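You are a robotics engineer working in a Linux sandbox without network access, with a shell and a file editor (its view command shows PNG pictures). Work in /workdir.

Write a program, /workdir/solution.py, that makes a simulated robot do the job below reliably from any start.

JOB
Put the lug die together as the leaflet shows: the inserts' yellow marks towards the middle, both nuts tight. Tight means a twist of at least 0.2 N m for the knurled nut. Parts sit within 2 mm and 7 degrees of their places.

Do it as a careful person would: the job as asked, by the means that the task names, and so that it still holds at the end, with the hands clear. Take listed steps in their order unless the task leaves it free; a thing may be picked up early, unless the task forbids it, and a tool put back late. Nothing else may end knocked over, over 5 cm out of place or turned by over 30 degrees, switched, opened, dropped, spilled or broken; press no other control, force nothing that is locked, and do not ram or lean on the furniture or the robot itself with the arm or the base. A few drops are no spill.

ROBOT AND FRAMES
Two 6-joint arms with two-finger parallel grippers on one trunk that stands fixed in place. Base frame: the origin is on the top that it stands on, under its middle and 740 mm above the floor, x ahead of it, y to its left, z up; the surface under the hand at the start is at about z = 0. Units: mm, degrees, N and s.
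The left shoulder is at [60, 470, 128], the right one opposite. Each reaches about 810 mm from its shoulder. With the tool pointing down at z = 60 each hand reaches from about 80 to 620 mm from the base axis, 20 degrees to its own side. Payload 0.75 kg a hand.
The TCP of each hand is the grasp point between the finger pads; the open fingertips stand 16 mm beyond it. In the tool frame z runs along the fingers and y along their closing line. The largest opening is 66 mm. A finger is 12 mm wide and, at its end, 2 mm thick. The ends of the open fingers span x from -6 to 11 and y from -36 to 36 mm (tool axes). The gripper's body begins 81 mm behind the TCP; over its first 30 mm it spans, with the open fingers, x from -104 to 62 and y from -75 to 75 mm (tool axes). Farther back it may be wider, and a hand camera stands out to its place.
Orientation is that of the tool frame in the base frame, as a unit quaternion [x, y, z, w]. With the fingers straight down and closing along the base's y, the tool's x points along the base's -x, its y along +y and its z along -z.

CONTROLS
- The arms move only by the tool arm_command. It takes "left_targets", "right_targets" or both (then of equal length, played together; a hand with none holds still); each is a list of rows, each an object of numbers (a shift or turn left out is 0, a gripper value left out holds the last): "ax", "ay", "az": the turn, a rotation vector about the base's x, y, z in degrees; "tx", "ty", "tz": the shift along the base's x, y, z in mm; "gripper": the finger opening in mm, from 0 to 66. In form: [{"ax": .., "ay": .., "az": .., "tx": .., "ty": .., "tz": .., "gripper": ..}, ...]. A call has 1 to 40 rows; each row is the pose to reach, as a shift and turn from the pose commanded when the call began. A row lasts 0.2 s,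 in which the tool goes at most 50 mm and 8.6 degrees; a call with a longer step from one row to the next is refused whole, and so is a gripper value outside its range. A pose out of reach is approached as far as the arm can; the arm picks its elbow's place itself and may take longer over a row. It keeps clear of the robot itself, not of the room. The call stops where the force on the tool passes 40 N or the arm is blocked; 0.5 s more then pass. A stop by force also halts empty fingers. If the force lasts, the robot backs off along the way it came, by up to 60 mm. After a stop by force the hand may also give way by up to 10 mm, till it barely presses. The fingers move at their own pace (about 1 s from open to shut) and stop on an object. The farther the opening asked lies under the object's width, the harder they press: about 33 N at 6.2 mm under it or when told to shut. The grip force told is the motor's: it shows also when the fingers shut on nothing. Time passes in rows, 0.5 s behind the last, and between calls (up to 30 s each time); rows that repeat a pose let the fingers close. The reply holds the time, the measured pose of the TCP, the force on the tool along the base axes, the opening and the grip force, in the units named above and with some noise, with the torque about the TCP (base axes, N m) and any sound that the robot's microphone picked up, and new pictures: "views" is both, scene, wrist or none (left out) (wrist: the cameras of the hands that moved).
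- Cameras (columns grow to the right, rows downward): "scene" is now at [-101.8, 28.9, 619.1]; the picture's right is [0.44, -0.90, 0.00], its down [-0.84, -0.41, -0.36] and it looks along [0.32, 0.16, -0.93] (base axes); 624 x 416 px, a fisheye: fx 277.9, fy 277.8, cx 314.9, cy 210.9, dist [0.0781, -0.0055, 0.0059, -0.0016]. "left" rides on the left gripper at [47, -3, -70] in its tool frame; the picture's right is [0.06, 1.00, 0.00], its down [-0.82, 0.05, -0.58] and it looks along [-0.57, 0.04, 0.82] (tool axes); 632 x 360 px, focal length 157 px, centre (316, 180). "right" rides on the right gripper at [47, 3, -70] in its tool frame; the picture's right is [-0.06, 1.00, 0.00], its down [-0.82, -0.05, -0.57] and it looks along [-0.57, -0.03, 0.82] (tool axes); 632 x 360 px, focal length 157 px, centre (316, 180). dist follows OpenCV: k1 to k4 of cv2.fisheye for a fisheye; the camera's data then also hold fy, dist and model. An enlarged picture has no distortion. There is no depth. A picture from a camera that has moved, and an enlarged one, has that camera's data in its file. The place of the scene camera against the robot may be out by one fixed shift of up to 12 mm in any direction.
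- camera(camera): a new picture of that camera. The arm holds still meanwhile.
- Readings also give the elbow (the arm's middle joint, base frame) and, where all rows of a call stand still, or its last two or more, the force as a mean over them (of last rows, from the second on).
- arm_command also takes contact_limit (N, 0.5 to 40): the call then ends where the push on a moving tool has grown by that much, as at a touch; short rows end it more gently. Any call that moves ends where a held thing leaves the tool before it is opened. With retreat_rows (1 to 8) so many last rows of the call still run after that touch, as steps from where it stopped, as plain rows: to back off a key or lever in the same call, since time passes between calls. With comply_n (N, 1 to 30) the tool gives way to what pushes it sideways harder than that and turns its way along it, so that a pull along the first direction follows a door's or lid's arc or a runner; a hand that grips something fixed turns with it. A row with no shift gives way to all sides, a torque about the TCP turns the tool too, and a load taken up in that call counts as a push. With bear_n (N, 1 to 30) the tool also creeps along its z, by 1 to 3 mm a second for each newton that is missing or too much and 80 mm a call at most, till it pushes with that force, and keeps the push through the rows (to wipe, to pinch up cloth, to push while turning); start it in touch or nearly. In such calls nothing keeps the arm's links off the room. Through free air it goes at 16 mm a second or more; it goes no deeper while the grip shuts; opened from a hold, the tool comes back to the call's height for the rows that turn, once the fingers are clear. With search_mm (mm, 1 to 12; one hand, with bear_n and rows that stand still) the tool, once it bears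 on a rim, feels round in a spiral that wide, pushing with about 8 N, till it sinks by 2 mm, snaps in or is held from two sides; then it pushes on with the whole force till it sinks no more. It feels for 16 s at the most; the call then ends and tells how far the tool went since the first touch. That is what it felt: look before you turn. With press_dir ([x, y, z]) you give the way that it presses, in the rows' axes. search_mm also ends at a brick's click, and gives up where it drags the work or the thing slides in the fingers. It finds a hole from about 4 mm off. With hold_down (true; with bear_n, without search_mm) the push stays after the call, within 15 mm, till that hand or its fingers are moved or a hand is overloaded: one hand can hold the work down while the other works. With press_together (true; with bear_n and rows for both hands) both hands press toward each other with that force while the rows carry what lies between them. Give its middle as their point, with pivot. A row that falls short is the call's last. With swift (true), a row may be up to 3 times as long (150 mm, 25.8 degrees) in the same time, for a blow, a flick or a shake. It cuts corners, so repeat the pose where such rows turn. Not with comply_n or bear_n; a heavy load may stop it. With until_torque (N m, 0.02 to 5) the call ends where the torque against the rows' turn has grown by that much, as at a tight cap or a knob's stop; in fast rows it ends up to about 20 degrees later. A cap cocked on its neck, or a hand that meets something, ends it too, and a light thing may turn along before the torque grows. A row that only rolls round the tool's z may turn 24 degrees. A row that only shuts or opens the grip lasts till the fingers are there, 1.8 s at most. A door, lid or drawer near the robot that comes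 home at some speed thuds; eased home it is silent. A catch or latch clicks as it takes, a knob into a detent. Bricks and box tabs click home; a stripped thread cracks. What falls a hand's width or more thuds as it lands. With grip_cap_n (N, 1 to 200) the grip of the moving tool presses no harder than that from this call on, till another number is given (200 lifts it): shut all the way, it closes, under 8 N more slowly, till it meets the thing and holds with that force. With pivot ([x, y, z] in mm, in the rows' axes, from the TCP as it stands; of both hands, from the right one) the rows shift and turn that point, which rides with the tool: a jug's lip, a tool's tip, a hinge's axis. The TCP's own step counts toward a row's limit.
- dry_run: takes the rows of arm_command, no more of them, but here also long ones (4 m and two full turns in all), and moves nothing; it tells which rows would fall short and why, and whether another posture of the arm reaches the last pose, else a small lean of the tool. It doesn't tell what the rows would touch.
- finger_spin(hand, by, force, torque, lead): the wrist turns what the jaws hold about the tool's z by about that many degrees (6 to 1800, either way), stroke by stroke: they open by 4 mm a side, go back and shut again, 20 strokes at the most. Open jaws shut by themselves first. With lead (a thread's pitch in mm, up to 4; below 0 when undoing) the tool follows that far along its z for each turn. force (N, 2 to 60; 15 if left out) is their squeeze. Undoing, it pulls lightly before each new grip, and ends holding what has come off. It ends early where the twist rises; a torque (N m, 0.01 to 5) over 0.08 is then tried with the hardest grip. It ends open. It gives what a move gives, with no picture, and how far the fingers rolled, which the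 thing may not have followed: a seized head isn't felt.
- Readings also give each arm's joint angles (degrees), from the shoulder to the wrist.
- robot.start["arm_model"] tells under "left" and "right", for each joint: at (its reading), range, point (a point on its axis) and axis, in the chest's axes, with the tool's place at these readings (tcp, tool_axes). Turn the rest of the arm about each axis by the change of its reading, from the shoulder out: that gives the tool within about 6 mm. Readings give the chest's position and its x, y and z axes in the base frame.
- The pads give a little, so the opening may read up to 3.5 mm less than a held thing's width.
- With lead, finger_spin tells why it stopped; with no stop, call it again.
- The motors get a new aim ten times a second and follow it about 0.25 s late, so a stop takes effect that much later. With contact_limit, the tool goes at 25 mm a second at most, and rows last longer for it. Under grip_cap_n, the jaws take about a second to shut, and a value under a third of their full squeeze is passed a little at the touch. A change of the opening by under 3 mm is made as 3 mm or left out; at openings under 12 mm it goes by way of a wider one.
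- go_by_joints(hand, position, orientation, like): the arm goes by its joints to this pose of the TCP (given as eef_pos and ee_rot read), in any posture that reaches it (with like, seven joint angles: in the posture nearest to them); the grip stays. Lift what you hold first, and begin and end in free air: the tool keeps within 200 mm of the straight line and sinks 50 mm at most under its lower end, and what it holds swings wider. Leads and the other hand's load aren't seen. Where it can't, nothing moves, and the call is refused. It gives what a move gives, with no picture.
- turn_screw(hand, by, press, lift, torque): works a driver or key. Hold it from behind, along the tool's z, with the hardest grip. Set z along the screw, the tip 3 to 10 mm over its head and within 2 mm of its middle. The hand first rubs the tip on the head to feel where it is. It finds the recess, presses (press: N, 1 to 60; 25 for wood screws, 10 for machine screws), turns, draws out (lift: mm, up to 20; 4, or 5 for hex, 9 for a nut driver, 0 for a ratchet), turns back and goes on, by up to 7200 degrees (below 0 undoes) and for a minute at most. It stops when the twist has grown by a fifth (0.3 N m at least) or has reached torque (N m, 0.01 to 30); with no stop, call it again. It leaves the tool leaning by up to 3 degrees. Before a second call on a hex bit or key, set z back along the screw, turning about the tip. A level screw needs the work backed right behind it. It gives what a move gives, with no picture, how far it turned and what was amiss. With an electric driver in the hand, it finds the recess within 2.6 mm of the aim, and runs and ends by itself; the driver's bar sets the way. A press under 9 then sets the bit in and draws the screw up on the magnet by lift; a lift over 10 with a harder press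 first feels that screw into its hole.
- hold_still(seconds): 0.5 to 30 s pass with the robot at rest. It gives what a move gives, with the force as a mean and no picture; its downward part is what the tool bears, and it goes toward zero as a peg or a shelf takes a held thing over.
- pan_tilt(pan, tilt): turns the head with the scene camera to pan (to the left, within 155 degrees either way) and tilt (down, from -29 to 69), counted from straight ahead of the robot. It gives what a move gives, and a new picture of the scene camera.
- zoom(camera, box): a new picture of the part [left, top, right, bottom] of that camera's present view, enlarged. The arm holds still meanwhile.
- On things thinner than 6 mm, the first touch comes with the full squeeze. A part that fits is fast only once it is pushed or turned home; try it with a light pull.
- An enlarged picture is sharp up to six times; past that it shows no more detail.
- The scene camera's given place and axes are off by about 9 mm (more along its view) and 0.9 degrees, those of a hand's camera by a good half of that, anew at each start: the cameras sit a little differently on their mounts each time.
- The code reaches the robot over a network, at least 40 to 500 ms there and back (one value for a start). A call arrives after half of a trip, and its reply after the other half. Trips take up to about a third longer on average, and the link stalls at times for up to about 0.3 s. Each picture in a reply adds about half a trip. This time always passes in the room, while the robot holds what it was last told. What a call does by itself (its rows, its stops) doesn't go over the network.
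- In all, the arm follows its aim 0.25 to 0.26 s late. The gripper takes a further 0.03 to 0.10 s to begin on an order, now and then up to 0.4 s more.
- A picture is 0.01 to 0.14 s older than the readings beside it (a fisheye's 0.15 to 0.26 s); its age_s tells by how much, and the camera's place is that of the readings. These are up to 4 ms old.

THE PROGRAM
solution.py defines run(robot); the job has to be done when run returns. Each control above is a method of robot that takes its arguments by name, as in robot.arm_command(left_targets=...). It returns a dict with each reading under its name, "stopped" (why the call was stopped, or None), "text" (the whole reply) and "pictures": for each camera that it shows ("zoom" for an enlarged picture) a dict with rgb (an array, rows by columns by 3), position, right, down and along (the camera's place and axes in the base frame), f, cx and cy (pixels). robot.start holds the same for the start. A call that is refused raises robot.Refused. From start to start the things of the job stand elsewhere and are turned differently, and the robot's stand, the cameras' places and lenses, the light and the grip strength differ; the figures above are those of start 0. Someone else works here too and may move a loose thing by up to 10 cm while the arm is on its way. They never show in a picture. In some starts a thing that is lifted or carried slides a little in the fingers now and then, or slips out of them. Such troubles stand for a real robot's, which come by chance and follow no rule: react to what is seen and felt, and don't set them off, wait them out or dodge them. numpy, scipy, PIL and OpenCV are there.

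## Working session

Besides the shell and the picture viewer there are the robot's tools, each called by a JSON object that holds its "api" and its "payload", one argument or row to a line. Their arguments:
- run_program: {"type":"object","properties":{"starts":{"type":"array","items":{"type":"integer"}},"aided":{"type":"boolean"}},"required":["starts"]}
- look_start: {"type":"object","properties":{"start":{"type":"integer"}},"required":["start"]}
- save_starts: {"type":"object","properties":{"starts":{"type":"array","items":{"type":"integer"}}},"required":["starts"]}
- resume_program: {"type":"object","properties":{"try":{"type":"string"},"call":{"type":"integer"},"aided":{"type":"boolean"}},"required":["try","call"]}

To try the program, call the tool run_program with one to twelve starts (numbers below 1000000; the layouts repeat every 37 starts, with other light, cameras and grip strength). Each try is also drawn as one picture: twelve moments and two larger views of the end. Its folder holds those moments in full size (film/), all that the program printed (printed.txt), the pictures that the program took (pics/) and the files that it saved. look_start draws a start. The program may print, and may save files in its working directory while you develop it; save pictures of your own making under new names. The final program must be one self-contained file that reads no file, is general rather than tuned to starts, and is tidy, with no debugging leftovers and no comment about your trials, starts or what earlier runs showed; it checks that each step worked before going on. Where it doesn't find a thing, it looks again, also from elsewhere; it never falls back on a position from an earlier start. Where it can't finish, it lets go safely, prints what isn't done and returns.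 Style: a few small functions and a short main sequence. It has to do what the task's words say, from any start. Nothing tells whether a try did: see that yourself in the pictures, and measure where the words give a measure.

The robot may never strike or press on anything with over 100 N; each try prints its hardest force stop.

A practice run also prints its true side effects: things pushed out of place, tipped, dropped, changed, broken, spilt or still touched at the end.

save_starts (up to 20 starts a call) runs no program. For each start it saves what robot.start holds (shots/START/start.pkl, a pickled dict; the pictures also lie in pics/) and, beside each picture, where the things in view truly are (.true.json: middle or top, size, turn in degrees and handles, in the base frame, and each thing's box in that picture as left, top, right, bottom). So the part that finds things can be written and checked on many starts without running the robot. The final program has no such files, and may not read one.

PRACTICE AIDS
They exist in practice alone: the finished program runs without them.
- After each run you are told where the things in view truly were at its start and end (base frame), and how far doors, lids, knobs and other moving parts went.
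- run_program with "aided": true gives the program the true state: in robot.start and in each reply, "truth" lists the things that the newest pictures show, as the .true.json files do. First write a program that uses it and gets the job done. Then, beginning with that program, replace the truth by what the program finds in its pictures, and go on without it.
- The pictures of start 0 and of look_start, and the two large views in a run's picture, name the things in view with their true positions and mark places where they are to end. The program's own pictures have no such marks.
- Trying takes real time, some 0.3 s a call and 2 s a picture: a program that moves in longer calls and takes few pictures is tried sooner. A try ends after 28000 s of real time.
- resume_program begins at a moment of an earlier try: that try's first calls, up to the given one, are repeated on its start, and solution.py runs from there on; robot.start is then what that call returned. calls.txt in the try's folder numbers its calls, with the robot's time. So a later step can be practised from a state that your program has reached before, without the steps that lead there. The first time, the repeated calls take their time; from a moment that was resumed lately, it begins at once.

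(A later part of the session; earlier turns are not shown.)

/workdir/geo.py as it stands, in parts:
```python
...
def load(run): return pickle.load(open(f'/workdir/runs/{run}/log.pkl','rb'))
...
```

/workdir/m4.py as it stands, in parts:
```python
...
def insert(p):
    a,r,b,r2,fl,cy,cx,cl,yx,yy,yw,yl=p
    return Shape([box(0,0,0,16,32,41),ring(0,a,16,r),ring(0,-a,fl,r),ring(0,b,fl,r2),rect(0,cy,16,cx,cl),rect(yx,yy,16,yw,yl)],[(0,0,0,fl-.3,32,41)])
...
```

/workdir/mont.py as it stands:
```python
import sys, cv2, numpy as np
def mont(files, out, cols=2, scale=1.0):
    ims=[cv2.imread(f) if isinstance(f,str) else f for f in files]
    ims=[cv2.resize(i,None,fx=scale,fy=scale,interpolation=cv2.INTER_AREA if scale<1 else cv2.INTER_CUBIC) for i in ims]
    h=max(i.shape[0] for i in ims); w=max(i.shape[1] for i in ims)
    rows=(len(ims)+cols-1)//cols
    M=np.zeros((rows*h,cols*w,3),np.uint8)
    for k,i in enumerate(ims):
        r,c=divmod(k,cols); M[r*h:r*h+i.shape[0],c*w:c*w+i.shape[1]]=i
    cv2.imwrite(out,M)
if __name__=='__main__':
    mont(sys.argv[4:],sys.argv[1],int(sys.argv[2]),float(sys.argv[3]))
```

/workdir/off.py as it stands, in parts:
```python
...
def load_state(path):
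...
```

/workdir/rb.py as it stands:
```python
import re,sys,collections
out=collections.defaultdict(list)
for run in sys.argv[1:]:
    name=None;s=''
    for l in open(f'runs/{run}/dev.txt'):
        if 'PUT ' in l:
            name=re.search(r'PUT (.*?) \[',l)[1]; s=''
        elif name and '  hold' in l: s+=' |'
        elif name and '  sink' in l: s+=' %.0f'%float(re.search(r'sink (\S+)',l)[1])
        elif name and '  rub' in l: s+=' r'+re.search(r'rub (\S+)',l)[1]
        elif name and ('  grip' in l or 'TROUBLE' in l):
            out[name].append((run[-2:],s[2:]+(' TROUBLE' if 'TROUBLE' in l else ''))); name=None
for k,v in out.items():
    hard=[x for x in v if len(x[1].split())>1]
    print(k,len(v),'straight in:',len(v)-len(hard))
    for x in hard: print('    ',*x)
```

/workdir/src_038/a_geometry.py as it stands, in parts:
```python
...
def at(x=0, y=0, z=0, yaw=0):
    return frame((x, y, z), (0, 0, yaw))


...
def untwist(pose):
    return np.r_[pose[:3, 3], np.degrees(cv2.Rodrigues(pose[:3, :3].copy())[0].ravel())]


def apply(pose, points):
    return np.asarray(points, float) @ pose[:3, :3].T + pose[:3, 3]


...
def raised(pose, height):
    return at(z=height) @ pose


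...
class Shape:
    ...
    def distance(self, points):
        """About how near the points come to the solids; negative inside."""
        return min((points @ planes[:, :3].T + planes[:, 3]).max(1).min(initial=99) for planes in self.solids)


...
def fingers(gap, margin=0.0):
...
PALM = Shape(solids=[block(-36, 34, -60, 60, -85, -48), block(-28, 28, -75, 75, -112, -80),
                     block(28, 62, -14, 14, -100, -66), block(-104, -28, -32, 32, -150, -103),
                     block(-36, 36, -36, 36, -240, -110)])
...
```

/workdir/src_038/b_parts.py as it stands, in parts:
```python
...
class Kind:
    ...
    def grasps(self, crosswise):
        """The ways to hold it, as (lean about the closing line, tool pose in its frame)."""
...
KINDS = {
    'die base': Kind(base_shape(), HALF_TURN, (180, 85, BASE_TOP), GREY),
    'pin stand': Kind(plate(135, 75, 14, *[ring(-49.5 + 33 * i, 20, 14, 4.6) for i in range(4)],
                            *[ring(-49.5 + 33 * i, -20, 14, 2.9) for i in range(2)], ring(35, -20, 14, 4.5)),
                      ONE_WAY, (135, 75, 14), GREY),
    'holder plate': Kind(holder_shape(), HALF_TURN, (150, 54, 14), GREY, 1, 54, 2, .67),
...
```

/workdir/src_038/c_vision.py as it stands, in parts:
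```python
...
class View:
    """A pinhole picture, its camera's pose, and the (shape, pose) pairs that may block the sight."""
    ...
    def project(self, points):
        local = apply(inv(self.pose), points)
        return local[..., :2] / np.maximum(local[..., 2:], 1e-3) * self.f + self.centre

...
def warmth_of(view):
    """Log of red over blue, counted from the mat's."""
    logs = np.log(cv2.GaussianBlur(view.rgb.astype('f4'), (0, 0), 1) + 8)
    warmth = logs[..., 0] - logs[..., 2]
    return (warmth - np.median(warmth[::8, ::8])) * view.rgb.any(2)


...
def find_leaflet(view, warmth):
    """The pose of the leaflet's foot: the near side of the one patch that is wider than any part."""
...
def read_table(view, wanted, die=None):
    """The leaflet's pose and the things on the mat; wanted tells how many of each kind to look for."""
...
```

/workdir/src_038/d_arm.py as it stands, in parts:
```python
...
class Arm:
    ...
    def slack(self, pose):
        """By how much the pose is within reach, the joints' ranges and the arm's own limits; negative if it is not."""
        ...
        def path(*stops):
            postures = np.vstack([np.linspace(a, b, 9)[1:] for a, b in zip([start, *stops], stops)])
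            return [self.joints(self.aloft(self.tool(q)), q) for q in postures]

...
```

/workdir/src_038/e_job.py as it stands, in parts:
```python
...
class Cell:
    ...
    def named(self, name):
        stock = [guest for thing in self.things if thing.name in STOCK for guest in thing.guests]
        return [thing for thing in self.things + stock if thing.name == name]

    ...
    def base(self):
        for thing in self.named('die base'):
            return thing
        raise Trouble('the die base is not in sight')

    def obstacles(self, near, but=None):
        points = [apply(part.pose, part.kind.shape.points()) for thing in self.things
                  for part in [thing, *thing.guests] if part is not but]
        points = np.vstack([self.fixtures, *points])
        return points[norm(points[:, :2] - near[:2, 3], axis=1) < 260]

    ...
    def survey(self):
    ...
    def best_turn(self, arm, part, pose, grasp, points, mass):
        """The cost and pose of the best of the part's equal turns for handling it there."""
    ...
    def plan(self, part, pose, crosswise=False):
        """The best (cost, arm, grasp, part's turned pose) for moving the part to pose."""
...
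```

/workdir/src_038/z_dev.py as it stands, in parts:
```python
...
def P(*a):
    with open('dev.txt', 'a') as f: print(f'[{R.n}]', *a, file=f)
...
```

```bash
cd /workdir; grep -n -E "TROUBLE|PUTDOWN|NOT SEATED|!!|WRING" runs/039_start*/dev.txt | grep -v "torque grew" | sed 's/runs\/039_start//; s/\/dev.txt//' | cut -c1-170 | awk -F: '!($1==21 && ++c>4)'; python3 rb.py $(cd runs; ls -d 039_*) 2>&1 | grep -v -E "^ +[0-9]+ +1[2-5] -?[01]$" | cut -c1-200
```

```text
114:358:[1146]   WRING 0.49 in 17
114:409:[1248]   WRING 0.38 in 22
117:139:[549] TROUBLE fill Trouble the holder plate is not where it was 
117:215:[823] TROUBLE fill Trouble no sprue cone is in sight 
117:219:[854] TROUBLE fill Trouble the sprue cone is out of reach 
117:222:[880] TROUBLE fill Trouble the sprue cone is out of reach 
117:225:[919] TROUBLE fill Trouble no sprue cone is in sight 
117:228:[945] TROUBLE fill Trouble the sprue cone is out of reach 
120:349:[1100]   WRING 0.53 in 20
120:400:[1186]   WRING 0.46 in 18
20:22:[181] PUTDOWN
20:28:[209] TROUBLE fill Trouble the rail is not where it was 
20:78:[400] PUTDOWN
20:100:[479] PUTDOWN
20:122:[566] PUTDOWN
20:239:[918] TROUBLE fill Trouble the fingers do not get round the core pin 
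20:247:[951] TROUBLE fill Trouble the fingers do not get round the core pin 
20:271:[1029] PUTDOWN
20:293:[1106] PUTDOWN
20:299:[1129] TROUBLE fill Trouble the fingers do not get round the washer 
20:308:[1160] PUTDOWN
20:314:[1184] TROUBLE fill Trouble the fingers do not get round the washer 
20:318:[1202] TROUBLE fill Trouble no washer is in sight 
20:321:[1215] TROUBLE fill Trouble no washer is in sight 
20:324:[1228] TROUBLE fill Trouble no washer is in sight 
21:5:[123] TROUBLE fill Trouble the die base is not in sight 
21:9:[168] TROUBLE fill Trouble the die base is not in sight 
21:12:[207] TROUBLE fill Trouble the die base is not in sight 
21:15:[246] TROUBLE fill Trouble the die base is not in sight 
22:348:[1116]   WRING 0.50 in 20
22:399:[1207]   WRING 0.55 in 22
23:347:[1123]   WRING 0.52 in 21
23:398:[1213]   WRING 0.60 in 19
24:148:[579] TROUBLE fill Trouble the runner block is not where it was 
24:152:[597] TROUBLE fill Trouble the runner block is out of reach 
24:155:[610] TROUBLE fill Trouble the runner block is out of reach 
24:158:[623] TROUBLE fill Trouble the runner block is out of reach 
24:161:[636] TROUBLE fill Trouble the runner block is out of reach 
53:136:[546]   !! arm_command stopped in row 31 (right hand): the force on the tool passed its limit at 40 N (the readings are from after the stop); the commanded pose is
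53:137:[546] TROUBLE fill Trouble the right arm was stopped: stopped in row 31 (right hand): the force on the tool passed its limit at 40 N (the readings are from after t
53:191:[752] PUTDOWN
53:365:[1230]   WRING 0.54 in 18
53:416:[1322]   WRING 0.48 in 19
87:270:[1026] NOT SEATED
87:361:[1238]   WRING 0.49 in 20
87:412:[1331]   WRING 0.45 in 20
91:8:[106] TROUBLE fill Trouble the rail is not where it was 
91:343:[1062]   WRING 0.43 in 18
91:394:[1155]   WRING 0.38 in 18
93:24:[184] PUTDOWN
93:44:[278] PUTDOWN
93:167:[633] PUTDOWN
93:505:[1395]   WRING 0.43 in 21
93:556:[1478]   WRING 0.44 in 16
rail 22 straight in: 12
     14  49 r4 1
     14  48 r4 0
     17  49 r4 1
     20  6 r4 6 r6 6 r8 6 | 1
     20  50 r4 1
     22  49 r4 49 r6 49 r8 1
     23  49 r4 1
     23  49 r4 49 r6 1
     24  49 r4 1
     93  49 r4 1
ejector plate 11 straight in: 11
ejector pin 44 straight in: 42
     17  7 | 1
     20  15 | 1
spring 22 straight in: 21
     20  22 | 16
holder plate 11 straight in: 2
     14  14 r4 11 r6 11 r8 11 | 14 r4 12 r6 12 r8 12 | 6 r4 5 r6 4 r8 4 | 0
     17  14 r4 14 r6 14 r8 10 | 11 r4 11 r6 10 r8 -0
     20  12 r4 2
     22  15 r4 15 r6 15 r8 14 | 15 r4 1
     23  13 r4 1
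     53  15 r4 14 r6 14 r8 5 | 1
     87  35 r4 16 r6 16 r8 13 | 14 r4 13 r6 12 r8 12 | 16 r4 13 r6 13 r8 2
     91  14 r4 -0
     93  15 r4 1
runner block 10 straight in: 10
insert 20 straight in: 0
     22  14 7 r2 1
     23  15 2
     53  13 14 r2 13 r3 1
     91  14 13 r2 1
sprue cone 9 straight in: 9
core pin 18 straight in: 16
     23  10 | 2
     53  10 | 1
washer 16 straight in: 14
     23  21 | 10
     87  20 | 11
nut 16 straight in: 16
```

```bash
cd /workdir; grep -v -E "fit [0-9]+ locate|CHECK|  hold|grip [1-9]" runs/039_start20/dev.txt | sed -n '1,200p' | cut -c1-175 | sed 's/ gate.*//' | grep -n -E "" | sed -n '1,150p' | cut -d: -f2- | grep -E "PICK|PUT|TROUBLE|SURVEY|STEP|core|sink" | tail -75
```

```text
[544] ===== STEP 6 ejector pin real 753 robot 686 sim 808.7
[544] PICK right ejector pin [ 154.36 -306.1    61.12] lean 0 q [ 60. -16. 146.  -5.  53.  -0.] st 232
[564]   sink -0.16 in 11 [-0.45 -0.23 -0.16  0.58 -0.4   0.01] F [0.3, 0.9, 5.0]
[566] PUTDOWN
[585]   sink 1.01 in 16 [ 0.33 -0.48  1.01  0.67 -0.07  0.1 ] F [-0.3, -15.4, 10.0]
[587] PICK left ejector pin [ 85.33  -0.48 -14.9 ] lean -15 q [81. 33. 79. 13. 73. 61.] st 503
[604]   sink 0.49 in 9 [-0.04  0.61  0.49 -0.38 -0.13 -0.03] F [0.1, 1.2, 2.7]
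[606] PUT ejector pin [-26.5 -13.   20. ] turn -120
[621]   sink 2.19 in 9 [ 0.5   0.18  2.19 -0.59 -0.33 -0.01] F [-0.4, -0.1, 3.8]
[624] ===== STEP 7 spring real 848 robot 776 sim 929.5
[624] PICK left spring [363.52 -51.44  90.  ] lean -30 q [ 54.  39.  76.  24.  42. 128.] st 512
[637]   sink 0.26 in 7 [-0.1   0.56  0.26 -0.58 -0.27  0.12] F [2.7, -3.1, 2.6]
[639] PUT spring [40.5  0.  27. ] turn -120
[654]   sink 15.99 in 8 [ 0.48  0.17 15.99 -0.23 -0.23  0.16] F [0.2, 0.3, 4.4]
[657] ===== STEP 8 spring real 892 robot 817 sim 976.0
[657] PICK left spring [ 350.63 -118.64  105.  ] lean -30 q [ 62.  47.  61.   8.  43. 161.] st 551
[672]   sink -0.66 in 9 [-1.44  1.38 -0.66 -0.55 -0.23 -0.19] F [-0.8, 2.7, 1.4]
[674] PUT spring [-40.5   0.   27. ] turn 180
[693]   sink 16.03 in 12 [-0.25  0.02 16.03 -0.13  0.14 -0.26] F [0.9, 0.8, 3.2]
[696] ===== STEP 9 holder plate real 938 robot 861 sim 1028.5
[696] PICK left holder plate [318.63 225.94  -1.43] lean -15 q [ 38.  20. 108.   9.  64.  31.] st 404
[709]   sink -0.24 in 8 [ 0.35 -0.54 -0.24 -0.45 -0.8   0.16] F [-0.5, 0.1, 4.9]
[711] PUT holder plate [ 0.  0. 51.] turn 180
[740]   sink 1.02 in 23 [ 0.48  0.36  1.02 -0.18 -0.35  0.01] F [2.8, 1.0, 12.7]
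[743] ===== STEP 10 runner block real 1019 robot 941 sim 1085.1
[743] PICK left runner block [ 261.96   17.64 -171.76] lean -15 q [ 73.  33.  84. -18.  62. -92.] st 490
[754]   sink -1.46 in 6 [-0.82  2.08 -1.46  0.1   0.05 -0.06] F [-2.5, 10.0, 1.6]
[756] PUT runner block [ 0.  0. 58.] turn 180
[773]   sink 2.32 in 11 [-0.32 -0.86  2.32 -0.52  0.2  -0.08] F [-2.3, -0.7, 3.6]
[776] ===== STEP 11 insert real 1071 robot 992 sim 1128.3
[776] PICK left insert [ 203.37   26.36 -139.84] lean 15 q [66. 27. 94. 16. 55. 96.] st 454
[789]   sink -0.62 in 7 [ 0.04  0.79 -0.62 -0.39  0.07 -0.12] F [-2.7, 5.8, 1.1]
[791] PUT insert [-26.5   0.   58. ] turn 0
[811]   sink 13.33 in 13 [-0.36 -0.95 13.33 -0.64 -0.17  0.14] F [-0.9, -0.8, 9.6]
[825]   sink 1.05 in 6 [-0.07  0.77  1.05 -0.96 -0.    0.14] F [-0.2, 0.9, 11.1]
[828] ===== STEP 12 insert real 1189 robot 1109 sim 1190.6
[828] PICK left insert [409.37  67.66  53.22] lean -15 q [43. 40. 71. 15. 68. 90.] st 526
[842]   sink 0.46 in 8 [-0.44  0.03  0.46 -0.56 -0.71  0.16] F [0.9, -1.6, 3.2]
[844] PUT insert [26.5 -0.  58. ] turn 0
[860]   sink 13.09 in 9 [ 0.03  0.38 13.09 -0.73 -0.14 -0.14] F [-0.1, 3.2, 8.6]
[872]   sink 0.65 in 5 [-0.17 -2.36  0.65 -0.47 -0.14  0.08] F [0.9, -1.3, 16.1]
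[875] ===== STEP 13 sprue cone real 1312 robot 1231 sim 1250.0
[875] PICK left sprue cone [285.56 -86.54 -90.  ] lean 30 q [ 64.  38.  78.  19.  38. -39.] st 507
[887]   sink -1.08 in 7 [-0.37  0.99 -1.08  0.07 -0.28  0.01] F [-4.1, 9.7, 0.3]
[889] PUT sprue cone [ 0.  0. 64.] turn 90
[906]   sink 1.09 in 11 [ 0.08  0.49  1.09 -0.33 -0.54 -0.02] F [0.8, -0.9, 4.8]
[909] ===== STEP 14 core pin real 1373 robot 1291 sim 1296.5
[909] PICK left core pin [  89.12 -222.76  104.94] lean -30 q [  90.   59.   35.  -11.   56. -162.] st 593
[918]   sink 9.89 in 4 [ 0.08 -1.4   9.89  0.11 -0.03 -0.02] F [-0.8, 3.1, -0.2]
[918] TROUBLE fill Trouble the fingers do not get round the core pin 
[938] SURVEY 5 [('die', 114, 239, 83), ('pin', 120, -267, -76), ('was', 236, -272, 62), ('nut', 332, -354, 0), ('nut', 279, -37, 0)]
[938] PICK left core pin [  89.09 -223.36  103.61] lean -30 q [  90.   59.   35.  -10.   56. -164.] st 593
[951]   sink 5.34 in 6 [-0.36 -1.56  5.34 -0.25  0.06 -0.14] F [-0.1, -3.7, 2.1]
[951] TROUBLE fill Trouble the fingers do not get round the core pin 
[971] SURVEY 5 [('die', 114, 239, 83), ('pin', 120, -267, -76), ('was', 236, -272, 62), ('nut', 332, -354, 0), ('nut', 279, -37, 0)]
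[971] PICK left core pin [  89.08 -223.36  103.62] lean -30 q [  90.   59.   35.  -10.   56. -164.] st 593
[989]   sink -1.73 in 11 [ 0.17  0.07 -1.73 -0.17  0.12 -0.02] F [0.0, -7.7, 2.8]
[991] PUT core pin [-26.5   4.4  62. ] turn 120
[1008]   sink 1.51 in 10 [-0.51 -0.08  1.51 -0.53  0.    0.17] F [0.5, 2.3, 5.4]
[1011] ===== STEP 15 core pin real 1514 robot 1421 sim 1442.9
[1011] PICK right core pin [  96.44 -253.95   73.54] lean 0 q [ 80.  -9. 142.  -5.  50.   7.] st 252
[1027]   sink 0.35 in 7 [-0.36  0.72  0.35  0.54 -0.22  0.03] F [1.7, 1.2, 4.4]
[1029] PUTDOWN
[1044]   sink 1.43 in 12 [-0.22  0.39  1.43  0.54 -0.22 -0.09] F [0.5, 0.5, 13.4]
[1046] PICK left core pin [84.78  0.39 -0.09] lean -30 q [75. 35. 82. 29. 73. 62.] st 493
[1064]   sink 0.06 in 10 [ 0.18  0.04  0.06 -0.58 -0.51 -0.13] F [0.4, -0.5, 3.2]
[1066] PUT core pin [26.5 -4.4 62. ] turn 90
[1083]   sink 1.89 in 11 [ 0.59 -0.82  1.89 -0.65 -0.48  0.05] F [0.7, 0.8, 4.9]
[1086] ===== STEP 16 washer real 1624 robot 1522 sim 1564.8
[1086] PICK right washer [ 247.13 -250.28   47.47] lean 0 q [ 51.   4. 128.  -5.  50.   4.] st 316
[1104]   sink 0.21 in 10 [-0.08 -0.38  0.21  0.23 -0.49  0.05] F [-1.6, -0.2, 4.0]
[1106] PUTDOWN
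[1114]   sink 17.95 in 5 [-0.05  2.35 17.95  1.13 -0.1  -0.14] F [0.0, 1.5, 3.3]
[1116] PICK left washer [84.95  2.35 14.85] lean -30 q [74. 32. 92. 34. 60. 70.] st 460
[1129]   sink 7.16 in 5 [ 1.27 -1.11  7.16 -1.04  0.28  0.17] F [3.2, 0.5, 11.1]
```

```bash
cd /workdir; cut -c1-520 runs/039_start21/dev.txt | head -6; grep SURVEY runs/039_start24/dev.txt | cut -c1-450; grep SURVEY runs/039_start117/dev.txt | cut -c1-450; ls runs/039_start21/map*.png runs/039_start24/map*.png runs/039_start117/map*.png | tr '\n' ' '
```

```text
[45] SURVEY 13 [('pin', 155, -225, -94), ('eje', 327, 234, 130), ('was', 246, -270, 111), ('ins', 371, 371, 42), ('ins', 470, 243, -111), ('rai', 209, 156, 3), ('rai', 235, 392, 138), ('run', 118, 245, 46), ('nut', 340, -84, 0), ('nut', 177, -115, 0), ('spr', 162, 136, 0), ('spr', 349, -42, 0), ('spr', 308, -197, 0)]
[83]   learn [  1.47   0.15  -0.27  -1.33  -2.47   1.02   3.33   1.56  -3.06  -0.24  -0.66  -0.58  -7.36 -13.66  -0.45] rms 2.12
[123]   learn [-0.65 -0.45  0.61 -1.27  0.18  1.31  3.61  0.16 -1.71  0.05 -0.01 -0.02 -5.23  1.42 -0.47] rms 0.96
[123] ===== STEP 0 rail real 213 robot 163 sim 206.2
[123] TROUBLE fill Trouble the die base is not in sight 
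[123] RECOVER
[19] SURVEY 15 [('die', 267, -15, 90), ('pin', 244, -220, -95), ('hol', 375, -90, 82), ('eje', 130, 173, -3), ('was', 357, -307, 116), ('ins', 163, 45, 62), ('ins', 272, 264, -131), ('rai', 359, 183, 3), ('rai', 377, 54, 72), ('run', 325, 358, 51), ('nut', 250, 133, 0), ('nut', 41, -140, 0), ('spr', 120, -45, 0), ('spr', 404, -192, 0), ('spr', 160, -255, 0)]
[597] SURVEY 9 [('die', 268, -15, 90), ('pin', 241, -224, -96), ('was', 357, -307, 116), ('ins', 163, 45, 62), ('ins', 272, 264, -131), ('run', 364, 323, 53), ('nut', 250, 133, 0), ('nut', 41, -140, 0), ('spr', 160, -255, 0)]
[610] SURVEY 9 [('die', 268, -15, 90), ('pin', 241, -224, -96), ('was', 357, -307, 116), ('ins', 163, 45, 62), ('ins', 272, 264, -130), ('run', 364, 323, 53), ('nut', 250, 133, 0), ('nut', 41, -140, 0), ('spr', 160, -255, 0)]
[623] SURVEY 9 [('die', 268, -15, 90), ('pin', 241, -224, -96), ('was', 357, -307, 116), ('ins', 163, 45, 62), ('ins', 272, 264, -130), ('run', 364, 323, 53), ('nut', 250, 133, 0), ('nut', 41, -140, 0), ('spr', 160, -255, 0)]
[636] SURVEY 9 [('die', 268, -15, 90), ('pin', 241, -224, -96), ('was', 357, -307, 116), ('ins', 163, 45, 62), ('ins', 272, 264, -130), ('run', 364, 323, 53), ('nut', 250, 133, 0), ('nut', 41, -140, 0), ('spr', 160, -255, 0)]
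[45] SURVEY 14 [('die', 231, -33, 73), ('pin', 242, -258, -106), ('hol', 431, -9, 97), ('eje', 339, 172, 102), ('was', 336, -242, 92), ('ins', 401, 328, 60), ('ins', 431, 151, 44), ('rai', 194, 199, 153), ('rai', 236, 387, 132), ('run', 240, 274, 123), ('nut', 332, -352, 0), ('nut', 349, -59, 0), ('spr', 150, -165, 0), ('spr', 316, -396, 0)]
[593] SURVEY 9 [('die', 233, -33, 72), ('pin', 240, -262, -109), ('hol', 416, 36, 97), ('was', 336, -242, 92), ('ins', 401, 329, 61), ('ins', 431, 151, 44), ('run', 240, 274, 123), ('nut', 332, -352, 0), ('nut', 349, -59, 0)]
[854] SURVEY 6 [('die', 230, -32, 73), ('pin', 238, -263, -109), ('was', 335, -243, 92), ('nut', 331, -352, 0), ('nut', 348, -60, 0), ('spr', -59, 465, 0)]
[880] SURVEY 6 [('die', 230, -32, 73), ('pin', 238, -263, -109), ('was', 335, -242, 92), ('nut', 331, -352, 0), ('nut', 348, -60, 0), ('spr', -59, 465, 0)]
[919] SURVEY 5 [('die', 233, -32, 73), ('pin', 240, -262, -109), ('was', 336, -242, 92), ('nut', 332, -352, 0), ('nut', 349, -59, 0)]
[945] SURVEY 6 [('die', 230, -32, 73), ('pin', 238, -263, -109), ('was', 335, -243, 92), ('nut', 331, -352, 0), ('nut', 348, -60, 0), ('spr', -58, 465, 0)]
runs/039_start117/map0019.png runs/039_start117/map0032.png runs/039_start117/map0045.png runs/039_start117/map0567.png runs/039_start117/map0580.png runs/039_start117/map0593.png runs/039_start117/map0841.png runs/039_start117/map0854.png runs/039_start117/map0867.png runs/039_start117/map0880.png runs/039_start117/map0893.png runs/039_start117/map0906.png runs/039_start117/map0919.png runs/039_start117/map0932.png runs/039_start117/map0945.png runs/039_start21/map0019.png runs/039_start21/map0032.png runs/039_start21/map0045.png runs/039_start21/map0142.png runs/039_start21/map0155.png runs/039_start21/map0168.png runs/039_start21/map0181.png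 runs/039_start21/map0194.png runs/039_start21/map0207.png runs/039_start21/map0220.png runs/039_start21/map0233.png runs/039_start21/map0246.png runs/039_start21/map0259.png runs/039_start21/map0272.png runs/039_start21/map0285.png runs/039_start24/map0019.png runs/039_start24/map0597.png runs/039_start24/map0610.png runs/039_start24/map0623.png runs/039_start24/map0636.png 
```

```bash
cd /workdir; python3 mont.py /tmp/m.png 2 0.66 runs/039_start21/map0019.png runs/039_start117/map0019.png
```

```text
(no output)
```

View /tmp/m.png

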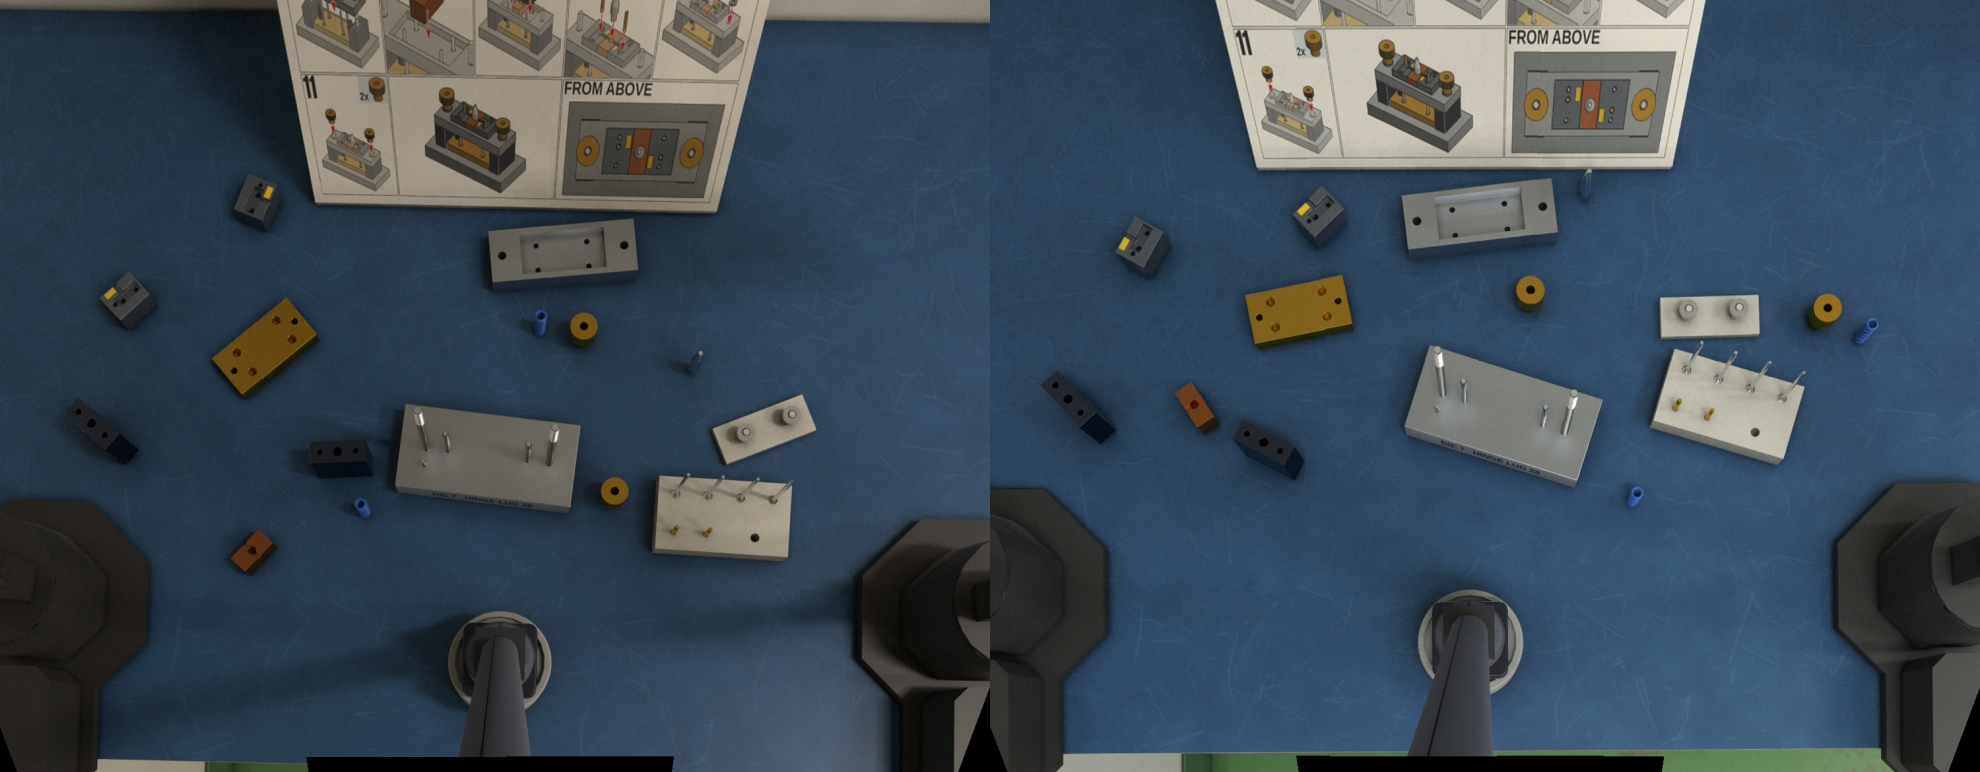

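```bash
cd /workdir; cat > mp.py <<'EOF'
from off import *
from tr import things as tth
NAMES={'spacer rail':'rail','cavity insert':'insert','knurled nut':'nut','return spring':'spring'}
def getmap(f):
    ff,c,pose=pickle.load(open(f,'rb')); rgb=cv2.imread(f[:-3]+'png')[...,::-1].copy()
    return View(dict(rgb=rgb,f=ff,cx=c[0]+.5,cy=c[1]+.5),pose.copy())
def first_maps():
    out={}
    for run in sorted(glob.glob('runs/0[234]*_start*')):
        m=sorted(glob.glob(run+'/map00[01]*.pkl'))
        if m: out[run.split('start')[1]]=m[0]
    return out
WANT={name:k.count for name,k in KINDS.items() if k.face}
if __name__=='__main__':
    M=first_maps(); print(len(M))
    rows=[]
    for s,f in M.items():
        v=getmap(f); w=warmth_of(v); leaf,th=read_table(v,WANT); row={}
        for t in th:
            l,b,z=t.kind.face; g=np.array([(x,y,z) for x in np.linspace(-.4,.4,9)*l for y in np.linspace(-.4,.4,7)*b])
            p=v.project(apply(t.pose,g)).astype(int); row.setdefault(t.name,[]).append(np.median(w[p[:,1],p[:,0]]))
        logs=np.log(v.rgb[::8,::8].astype('f4')+8); 
        print(s,len(th),'mat %.2f'%np.median(logs[...,0]-logs[...,2]),np.median(v.rgb[::8,::8].reshape(-1,3),0),' '.join(k[:3]+' '+'/'.join('%.2f'%x for x in r) for k,r in row.items()),flush=True)
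EOF
timeout 570 python3 mp.py
```

```text
50
0 15 mat -0.51 [ 61.  85. 106.] die 0.63 pin 0.70 hol 0.65 eje 2.00 was 0.70 ins 0.56/0.56 rai 0.41/0.40 run 1.79 nut 1.96/1.89 spr -0.31/-0.32 spr 0.54
1 14 mat -0.61 [46. 68. 90.] die 0.63 pin 0.70 eje 1.98 was 0.70 ins 0.55/0.56 rai 0.38/0.39 run 1.78 nut 1.91/1.94 spr -0.31/-0.29 spr 0.55
10 15 mat -0.61 [ 57.  83. 112.] die 0.64 pin 0.71 hol 0.65 eje 1.93 was 0.71 ins 0.56/0.57 rai 0.40/0.42 run 1.78 nut 1.88/1.93 spr -0.31/-0.29 spr 0.57
12 15 mat -0.67 [43. 65. 90.] die 0.64 pin 0.71 hol 0.65 eje 1.98 was 0.71 ins 0.57/0.56 rai 0.40/0.41 run 1.79 nut 1.93/1.92 spr -0.36/-0.36 spr 0.59
19 15 mat -0.66 [43. 64. 89.] die 0.61 pin 0.70 hol 0.64 eje 1.97 was 0.71 ins 0.55/0.56 rai 0.41/0.40 run 1.77 nut 1.93/1.95 spr -0.31/-0.33 spr 0.58
2 15 mat -0.66 [46. 70. 97.] die 0.62 pin 0.70 hol 0.63 eje 1.95 was 0.70 ins 0.53/0.55 rai 0.40/0.41 run 1.76 nut 1.89/1.93 spr -0.28/-0.26 spr 0.58
3 15 mat -0.60 [ 54.  81. 106.] die 0.62 pin 0.68 hol 0.62 eje 1.97 was 0.68 ins 0.53/0.54 rai 0.37/0.38 run 1.78 nut 1.90/1.89 spr -0.33/-0.33 spr 0.55
5 15 mat -0.64 [44. 66. 88.] die 0.63 pin 0.70 hol 0.65 eje 1.99 was 0.69 ins 0.56/0.55 rai 0.39/0.40 run 1.78 nut 1.92/1.96 spr -0.29/-0.34 spr 0.55
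6 15 mat -0.56 [46. 66. 86.] die 0.63 pin 0.70 hol 0.65 eje 1.98 was 0.70 ins 0.55/0.57 rai 0.40/0.40 run 1.78 nut 1.96/1.91 spr -0.33/-0.26 spr 0.48
7 15 mat -0.68 [ 47.   72.  101.5] die 0.63 pin 0.70 hol 0.64 eje 1.95 was 0.71 ins 0.56/0.55 rai 0.40/0.40 run 1.75 nut 1.85/1.88 spr -0.36/-0.34 spr 0.59
8 15 mat -0.63 [ 58.  86. 115.] die 0.61 pin 0.69 hol 0.62 eje 1.95 was 0.69 ins 0.54/0.55 rai 0.38/0.39 run 1.76 nut 1.92/1.89 spr -0.35/-0.37 spr 0.49
9 12 mat -0.68 [ 51.  78. 107.] die 0.63 eje 1.96 ins 0.56/0.55 rai 0.40/0.41 run 1.75 nut 1.91/1.82 spr -0.33/-0.30 spr 0.56
37 15 mat -0.49 [ 66.  86. 112.] die 0.64 pin 0.71 hol 0.65 eje 1.97 was 0.71 ins 0.56/0.56 rai 0.41/0.41 run 1.78 nut 1.94/1.89 spr -0.35/-0.35 spr 0.46
38 13 mat -0.79 [ 49.  81. 117.] die 0.65 eje 1.97 was 0.72 ins 0.56/0.57 rai 0.41/0.41 run 1.79 nut 1.94/1.92 spr -0.30/-0.29 spr 0.59
39 15 mat -0.69 [ 57.  86. 120.] die 0.63 pin 0.71 hol 0.64 eje 1.96 was 0.70 ins 0.55/0.56 rai 0.41/0.42 run 1.76 nut 1.92/1.90 spr -0.27/-0.27 spr 0.56
40 15 mat -0.60 [ 53.  76. 101.] die 0.59 pin 0.67 hol 0.60 eje 1.93 was 0.67 ins 0.52/0.52 rai 0.36/0.37 run 1.75 nut 1.87/1.88 spr -0.38/-0.36 spr 0.54
42 15 mat -0.61 [ 55.  80. 107.] die 0.63 pin 0.70 hol 0.65 eje 1.97 was 0.70 ins 0.56/0.56 rai 0.41/0.40 run 1.79 nut 1.91/1.94 spr -0.34/-0.30 spr 0.56
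43 15 mat -0.59 [50. 71. 95.] die 0.64 pin 0.71 hol 0.65 eje 1.98 was 0.71 ins 0.57/0.56 rai 0.41/0.40 run 1.80 nut 1.96/1.91 spr -0.34/-0.32 spr 0.48
44 14 mat -0.53 [54. 74. 97.] pin 0.69 hol 0.65 eje 1.97 was 0.69 ins 0.55/0.55 rai 0.39/0.40 run 1.78 nut 1.91/1.92 spr -0.37/-0.31 spr 0.56
45 15 mat -0.57 [46. 66. 87.] die 0.62 pin 0.69 hol 0.63 eje 1.98 was 0.69 ins 0.54/0.55 rai 0.38/0.40 run 1.79 nut 1.94/1.96 spr -0.38/-0.36 spr 0.48
46 15 mat -0.77 [ 50.  81. 115.] die 0.63 pin 0.70 hol 0.63 eje 1.94 was 0.70 ins 0.55/0.55 rai 0.39/0.40 run 1.74 nut 1.91/1.85 spr -0.31/-0.31 spr 0.57
47 15 mat -0.67 [ 52.  75. 108.] die 0.63 pin 0.71 hol 0.64 eje 1.91 was 0.71 ins 0.57/0.57 rai 0.40/0.40 run 1.77 nut 1.86/1.92 spr -0.30/-0.29 spr 0.58
49 15 mat -0.80 [ 53.  86. 128.] die 0.64 pin 0.72 hol 0.65 eje 1.95 was 0.72 ins 0.56/0.57 rai 0.40/0.41 run 1.76 nut 1.91/1.88 spr -0.34/-0.32 spr 0.59
56 15 mat -0.53 [52. 74. 94.] die 0.61 pin 0.69 hol 0.64 eje 1.98 was 0.70 ins 0.55/0.55 rai 0.40/0.39 run 1.78 nut 1.92/1.94 spr -0.35/-0.33 spr 0.52
41 15 mat -0.57 [47. 68. 88.] die 0.63 pin 0.70 hol 0.64 eje 1.99 was 0.70 ins 0.56/0.56 rai 0.40/0.41 run 1.79 nut 1.89/1.96 spr -0.34/-0.31 spr 0.56
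48 15 mat -0.64 [49. 72. 99.] die 0.63 pin 0.71 hol 0.64 eje 1.96 was 0.71 ins 0.56/0.55 rai 0.40/0.40 run 1.75 nut 1.93/1.93 spr -0.31/-0.26 spr 0.59
50 14 mat -0.65 [44. 68. 91.] pin 0.70 hol 0.64 eje 1.96 was 0.70 ins 0.55/0.55 rai 0.41/0.39 run 1.78 nut 1.92/1.90 spr -0.33/-0.37 spr 0.58
51 15 mat -0.56 [53. 74. 99.] die 0.63 pin 0.70 hol 0.65 eje 1.98 was 0.70 ins 0.57/0.56 rai 0.41/0.40 run 1.78 nut 1.94/1.91 spr -0.35/-0.30 spr 0.54
52 15 mat -0.65 [44. 66. 91.] die 0.63 pin 0.71 hol 0.64 eje 1.98 was 0.71 ins 0.56/0.55 rai 0.41/0.39 run 1.78 nut 1.93/1.93 spr -0.36/-0.34 spr 0.59
53 14 mat -0.71 [ 58.  90. 125.] die 0.64 pin 0.71 eje 1.95 was 0.71 ins 0.56/0.55 rai 0.41/0.41 run 1.77 nut 1.89/1.90 spr -0.33/-0.28 spr 0.59
54 15 mat -0.62 [46. 68. 91.] die 0.64 pin 0.71 hol 0.64 eje 1.98 was 0.70 ins 0.55/0.55 rai 0.41/0.40 run 1.79 nut 1.97/1.95 spr -0.36/-0.34 spr 0.52
55 15 mat -0.85 [ 55.  90. 138.] die 0.66 pin 0.73 hol 0.65 eje 1.95 was 0.73 ins 0.58/0.55 rai 0.41/0.40 run 1.78 nut 1.95/1.91 spr -0.30/-0.29 spr 0.60
75 15 mat -0.66 [41. 63. 86.] die 0.63 pin 0.71 hol 0.64 eje 1.97 was 0.70 ins 0.55/0.55 rai 0.40/0.40 run 1.79 nut 1.89/1.94 spr -0.32/-0.29 spr 0.58
81 13 mat -0.59 [50. 72. 97.] pin 0.70 eje 1.99 was 0.70 ins 0.56/0.56 rai 0.40/0.40 run 1.79 nut 1.91/1.92 spr -0.35/-0.35 spr 0.58
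82 13 mat -0.67 [ 64.  97. 133.] pin 0.69 eje 1.93 was 0.68 ins 0.54/0.53 rai 0.37/0.38 run 1.75 nut 1.88/1.86 spr -0.33/-0.34 spr 0.48
84 14 mat -0.70 [41. 65. 91.] pin 0.72 hol 0.67 eje 1.98 was 0.72 ins 0.58/0.58 rai 0.40/0.41 run 1.81 nut 1.90/1.98 spr -0.31/-0.35 spr 0.56
74 14 mat -0.59 [40. 59. 78.] pin 0.69 hol 0.65 eje 2.01 was 0.69 ins 0.56/0.55 rai 0.38/0.40 run 1.80 nut 1.86/1.93 spr -0.30/-0.33 spr 0.50
76 15 mat -0.64 [ 57.  82. 113.] die 0.64 pin 0.71 hol 0.65 eje 1.98 was 0.71 ins 0.55/0.57 rai 0.42/0.41 run 1.78 nut 1.89/1.93 spr -0.23/-0.26 spr 0.58
79 15 mat -0.68 [46. 72. 98.] die 0.63 pin 0.71 hol 0.65 eje 1.97 was 0.71 ins 0.57/0.56 rai 0.41/0.40 run 1.78 nut 1.96/1.92 spr -0.33/-0.34 spr 0.56
87 15 mat -0.62 [ 60.  88. 117.] die 0.63 pin 0.70 hol 0.65 eje 1.96 was 0.70 ins 0.56/0.56 rai 0.40/0.41 run 1.78 nut 1.92/1.94 spr -0.30/-0.31 spr 0.58
91 15 mat -0.60 [ 57.  82. 109.] die 0.63 pin 0.71 hol 0.64 eje 1.97 was 0.70 ins 0.56/0.55 rai 0.40/0.41 run 1.77 nut 1.95/1.95 spr -0.35/-0.34 spr 0.56
93 15 mat -0.69 [43. 67. 93.] die 0.61 pin 0.71 hol 0.65 eje 1.97 was 0.71 ins 0.55/0.55 rai 0.40/0.40 run 1.78 nut 1.93/1.94 spr -0.34/-0.31 spr 0.57
114 15 mat -0.50 [ 63.  87. 107.] die 0.61 pin 0.67 hol 0.61 eje 1.99 was 0.67 ins 0.53/0.54 rai 0.37/0.38 run 1.77 nut 1.93/1.90 spr -0.37/-0.32 spr 0.54
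117 15 mat -0.62 [ 51.  76. 100.] die 0.64 pin 0.71 hol 0.66 eje 1.97 was 0.71 ins 0.56/0.58 rai 0.41/0.41 run 1.79 nut 1.92/1.94 spr -0.35/-0.31 spr 0.09
120 15 mat -0.67 [ 54.  82. 114.] die 0.64 pin 0.71 hol 0.65 eje 1.98 was 0.71 ins 0.56/0.56 rai 0.40/0.41 run 1.77 nut 1.88/1.93 spr -0.30/-0.29 spr 0.59
20 15 mat -0.70 [ 50.  77. 108.] die 0.63 pin 0.71 hol 0.64 eje 1.94 was 0.71 ins 0.57/0.55 rai 0.40/0.41 run 1.77 nut 1.90/1.94 spr -0.36/-0.33 spr 0.53
21 10 mat -0.52 [41. 58. 74.] was 0.68 ins 0.55 rai 0.40/0.40 run 1.80 nut 1.95/1.94 spr -0.42/-0.36 spr 0.55
22 15 mat -0.59 [ 60.  88. 115.] die 0.64 pin 0.71 hol 0.65 eje 1.96 was 0.71 ins 0.56/0.58 rai 0.41/0.42 run 1.78 nut 1.96/1.94 spr -0.35/-0.32 spr 0.57
23 15 mat -0.66 [ 54.  81. 112.] die 0.63 pin 0.70 hol 0.64 eje 1.94 was 0.70 ins 0.57/0.56 rai 0.40/0.39 run 1.76 nut 1.89/1.93 spr -0.31/-0.33 spr 0.55
24 14 mat -0.71 [ 53.  81. 115.] die 0.64 pin 0.71 hol 0.64 eje 1.96 ins 0.56/0.56 rai 0.42/0.41 run 1.76 nut 1.95/1.92 spr -0.33/-0.30 spr 0.51
```

```bash
cd /workdir; cat > /tmp/t7.py <<'EOF'
import sys; sys.path.insert(0,'/workdir')
from off import *
cell,seats,k,n=load_state('runs/039_start24/state10.pkl'); arm=cell.arms[0]
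part=cell.named('runner block')[0]; part.place=at(364,323,0,53)
print([(t.name,untwist(t.pose)[[0,1,5]].round()) for t in cell.things])
print(cell.plan(part,cell.base.pose@raised(seats[10].place,2))[:2])
for s in cell.standing: print(s.min(0).round(),s.max(0).round())
EOF
python3 /tmp/t7.py; sed -n 143,152p runs/039_start24/dev.txt | cut -c1-200; sed -n 126,150p runs/039_start53/dev.txt | cut -c1-200
```

```text
[('die base', array([267., -15.,  90.])), ('pin stand', array([ 242., -221.,  -95.])), ('washer rest', array([ 357., -307.,  116.])), ('insert', array([163.,  45.,  62.])), ('insert', array([ 272.,  264., -131.])), ('runner block', array([364., 323.,  53.])), ('nut', array([250., 133.,   0.])), ('nut', array([  41., -140.,    0.])), ('sprue cone', array([ 160., -255.,    0.]))]
(np.float64(7.096538357905139), <off.Arm object at 0x7f8cdbc97770>)
[-102.  -53.    4.] [ 60.  53. 398.]
[-52. 358.   0.] [172. 582. 180.]
[ -52. -582.    0.] [ 172. -358.  180.]
[ 478. -188.    0.] [614. 224. 264.]
[ 674. -590.   60.] [674. 590. 320.]
[-290.  572.   60.] [890. 572. 320.]
[571]   fit 134 locate_guest met 0.70 n 293 f 378 [ 0.19 -0.   -0.33  0.33 -0.44  0.14]
[571] ===== STEP 10 runner block real 918 robot 870 sim 906.6
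[571] PICK left runner block [324.99 358.13  50.99] lean 15 q [ 33.  -2. 136. -19.  44. 100.] st 279
[578]   fit 135 locate met 0.05 n 111 f 902 [ 0.38  2.8   0.01  0.    0.01 -1.37]
[579]   fit 136 locate met 0.17 n 111 f 463 [  1.03 -12.96   0.02  -0.     0.     2.02]
[579] TROUBLE fill Trouble the runner block is not where it was 
[579] RECOVER
[580]   grip 60.6 -> 60.6
[597] SURVEY 9 [('die', 268, -15, 90), ('pin', 241, -224, -96), ('was', 357, -307, 116), ('ins', 163, 45, 62), ('ins', 272, 264, -131), ('run', 364, 323, 53), ('nut', 250, 133, 0), ('nut', 41, -140, 0
[597] TROUBLE fill Trouble the runner block is out of reach 
[529]   grip 22.0 -> 21.9
[530] CHECK
[531]   fit 85 locate met 0.80 n 712 f 481 [ 0.68 -0.16  0.6  -0.34 -0.24 -0.07]
[531]   fit 86 locate_guest met 0.90 n 86 f 481 [ 0.32 -0.2   0.54  0.18  0.25 -0.  ]
[531] ===== STEP 9 holder plate real 750 robot 697 sim 750.9
[531] PICK right holder plate [421.02 -25.27  88.77] lean 15 q [ 49.  44.  65.  10.  59. -45.] st 542
[535]   fit 87 locate met 0.99 n 425 f 285 [-0.7  -5.43  1.93 -0.02 -0.01  0.45]
[544]   sink -0.87 in 8 [-0.63 -1.46 -0.87  0.29 -0.16 -0.06] F [-5.5, -6.5, 0.8] gate 
[545]   grip 0 -> 53.8
[545]   heave from [ 48.14  44.02  64.08   9.92  59.33 -46.2 ] 15.50354584177304
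[546]   !! arm_command stopped in row 31 (right hand): the force on the tool passed its limit at 40 N (the readings are from after the stop); the commanded pose is now the measured one []
[546] TROUBLE fill Trouble the right arm was stopped: stopped in row 31 (right hand): the force on the tool passed its limit at 40 N (the readings are from after the stop); the commanded pose is now t
[546] RECOVER
[547]   grip 0 -> 53.8
[564] SURVEY 9 [('die', 256, -5, 88), ('pin', 116, -185, -107), ('was', 348, -291, 110), ('ins', 177, 10, -21), ('ins', 169, 352, -165), ('run', 227, 280, 63), ('nut', 200, -359, 0), ('nut', 296, -403
[564] PUT holder plate [ 0.  0. 51.] turn 0
[568]   hold 88 met 0.92 best 0.93  [-0.33 -0.11  0.29  0.04  0.21 -0.04] gap 53.8
[569]   fit 89 locate met 0.76 n 448 f 536 [-0.53  0.26  0.62  0.06  0.29  0.27]
[597]   sink 14.79 in 27 [-0.29  0.2  14.79  0.84 -0.3   0.11] F [-0.7, 5.9, 5.7] gate 0.3@2.1 0.3@1.3 0.3@0.8 0.7@-0.3 0.2@-0.4 0.7@-0.6 0.7@-1.5 0.7@-2.2
[598]   rub 4 [ 0.04  0.14 14.49  0.8   0.26  0.37] F [0.5, 5.2, 3.9]
[604]   sink 14.45 in 6 [ 0.15 -0.02 14.45  0.7   0.02  0.33] F [1.2, 5.4, 9.0] gate 
[605]   rub 6 [-0.18 -0.23 14.32  0.69 -0.15  0.3 ] F [0.9, 5.8, 3.5]
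[609]   sink 14.31 in 4 [-0.04 -0.21 14.31  0.77 -0.23  0.29] F [-1.7, 1.4, 6.5] gate 
[610]   rub 8 [ 0.38 -0.29 10.04  0.19  0.07 -0.09] F [3.1, 9.4, -1.6]
[614]   sink 4.86 in 4 [ 0.53 -0.24  4.86  0.57 -0.35 -0.18] F [0.9, 5.0, 8.0] gate 
```

```bash
cd /workdir; cat > /tmp/t8.py <<'EOF'
import sys; sys.path.insert(0,'/workdir')
from mp import *
cell,seats,k,n=load_state('runs/039_start24/state10.pkl')
for m in ('0019','0597'):
    v=getmap(f'runs/039_start24/map{m}.pkl'); v.pose=cell.head_error@v.pose
    w=warmth_of(v); leaf=find_leaflet(v,w); print(untwist(leaf))
v=getmap('runs/039_start24/map0597.pkl')
cell.park=lambda *a:None
import off
def pt(robot,pan): return getmap('runs/039_start24/map0597.pkl')
off.photograph_table=pt
cell.survey()
part=cell.named('runner block')[0]; pose=cell.base.pose@raised(seats[10].place,2)
print(untwist(part.pose),untwist(pose),cell.plan(part,pose)[:2])
arm=cell.arms[0]
for lean,grasp in part.kind.grasps(False):
    print(lean,cell.best_turn(arm,part,part.pose,grasp,cell.obstacles(part.pose,part),.1)[0],cell.best_turn(arm,part,pose,grasp,cell.obstacles(pose,part),.1)[0])
    for turn in (0,180):
        tool=part.pose@at(yaw=turn)@grasp; P=cell.obstacles(part.pose,part); P=P[P[:,2]>8]; print('   ',arm.slack(tool),arm.slack(raised(tool,31)),(PALM+fingers(51)).distance(apply(inv(tool),P)))
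EOF
python3 /tmp/t8.py
```

```text
[478.67  17.76   0.     0.     0.     0.16]
[359.44 117.35   0.     0.     0.   -52.34]
[363.58 323.11   0.     0.     0.    52.82] [267.52 -15.07  60.     0.     0.    89.92] (inf, None)
0 2.0938978723960098 inf
    32.44677418847199 38.538136961038255 56.499999999999986
    32.35414750450284 38.46089929385386 56.500000000000014
15 2.0286551804397166 inf
    38.88039267658551 44.51033485761932 55.47843083581007
    32.29262598351479 38.13004981744155 42.16731682998028
-15 2.1709035525288636 inf
    32.307623345681485 38.15002161197221 47.265159848410704
    38.7683144581896 44.425876592587265 68.39462224614692
30 1.9831207796926664 inf
    47.04132341916055 50.543690018531834 43.392054194667224
    38.05696962909491 42.99024997391785 32.941655638069335
-30 2.2399954481179933 inf
    38.04701605742814 42.99758839017551 27.01294258340789
    33.67616076903539 36.53800232441452 50.31960607768258
```

```bash
cd /workdir; cat >> /tmp/t8.py <<'EOF'
v=getmap('runs/039_start24/map0597.pkl'); v.pose=cell.head_error@v.pose; w=warmth_of(v)
wide = cv2.morphologyEx((w > .3).astype('u1'), cv2.MORPH_OPEN, np.ones((160, 160), 'u1'))
im=v.rgb[...,::-1].copy(); im[...,2]=np.maximum(im[...,2],wide*200)
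v2=getmap('runs/039_start21/map0019.pkl')
cv2.imwrite('/tmp/m.png',cv2.resize(im,None,fx=.6,fy=.6,interpolation=cv2.INTER_AREA))
EOF
python3 /tmp/t8.py >/dev/null
```

```text
(no output)
```

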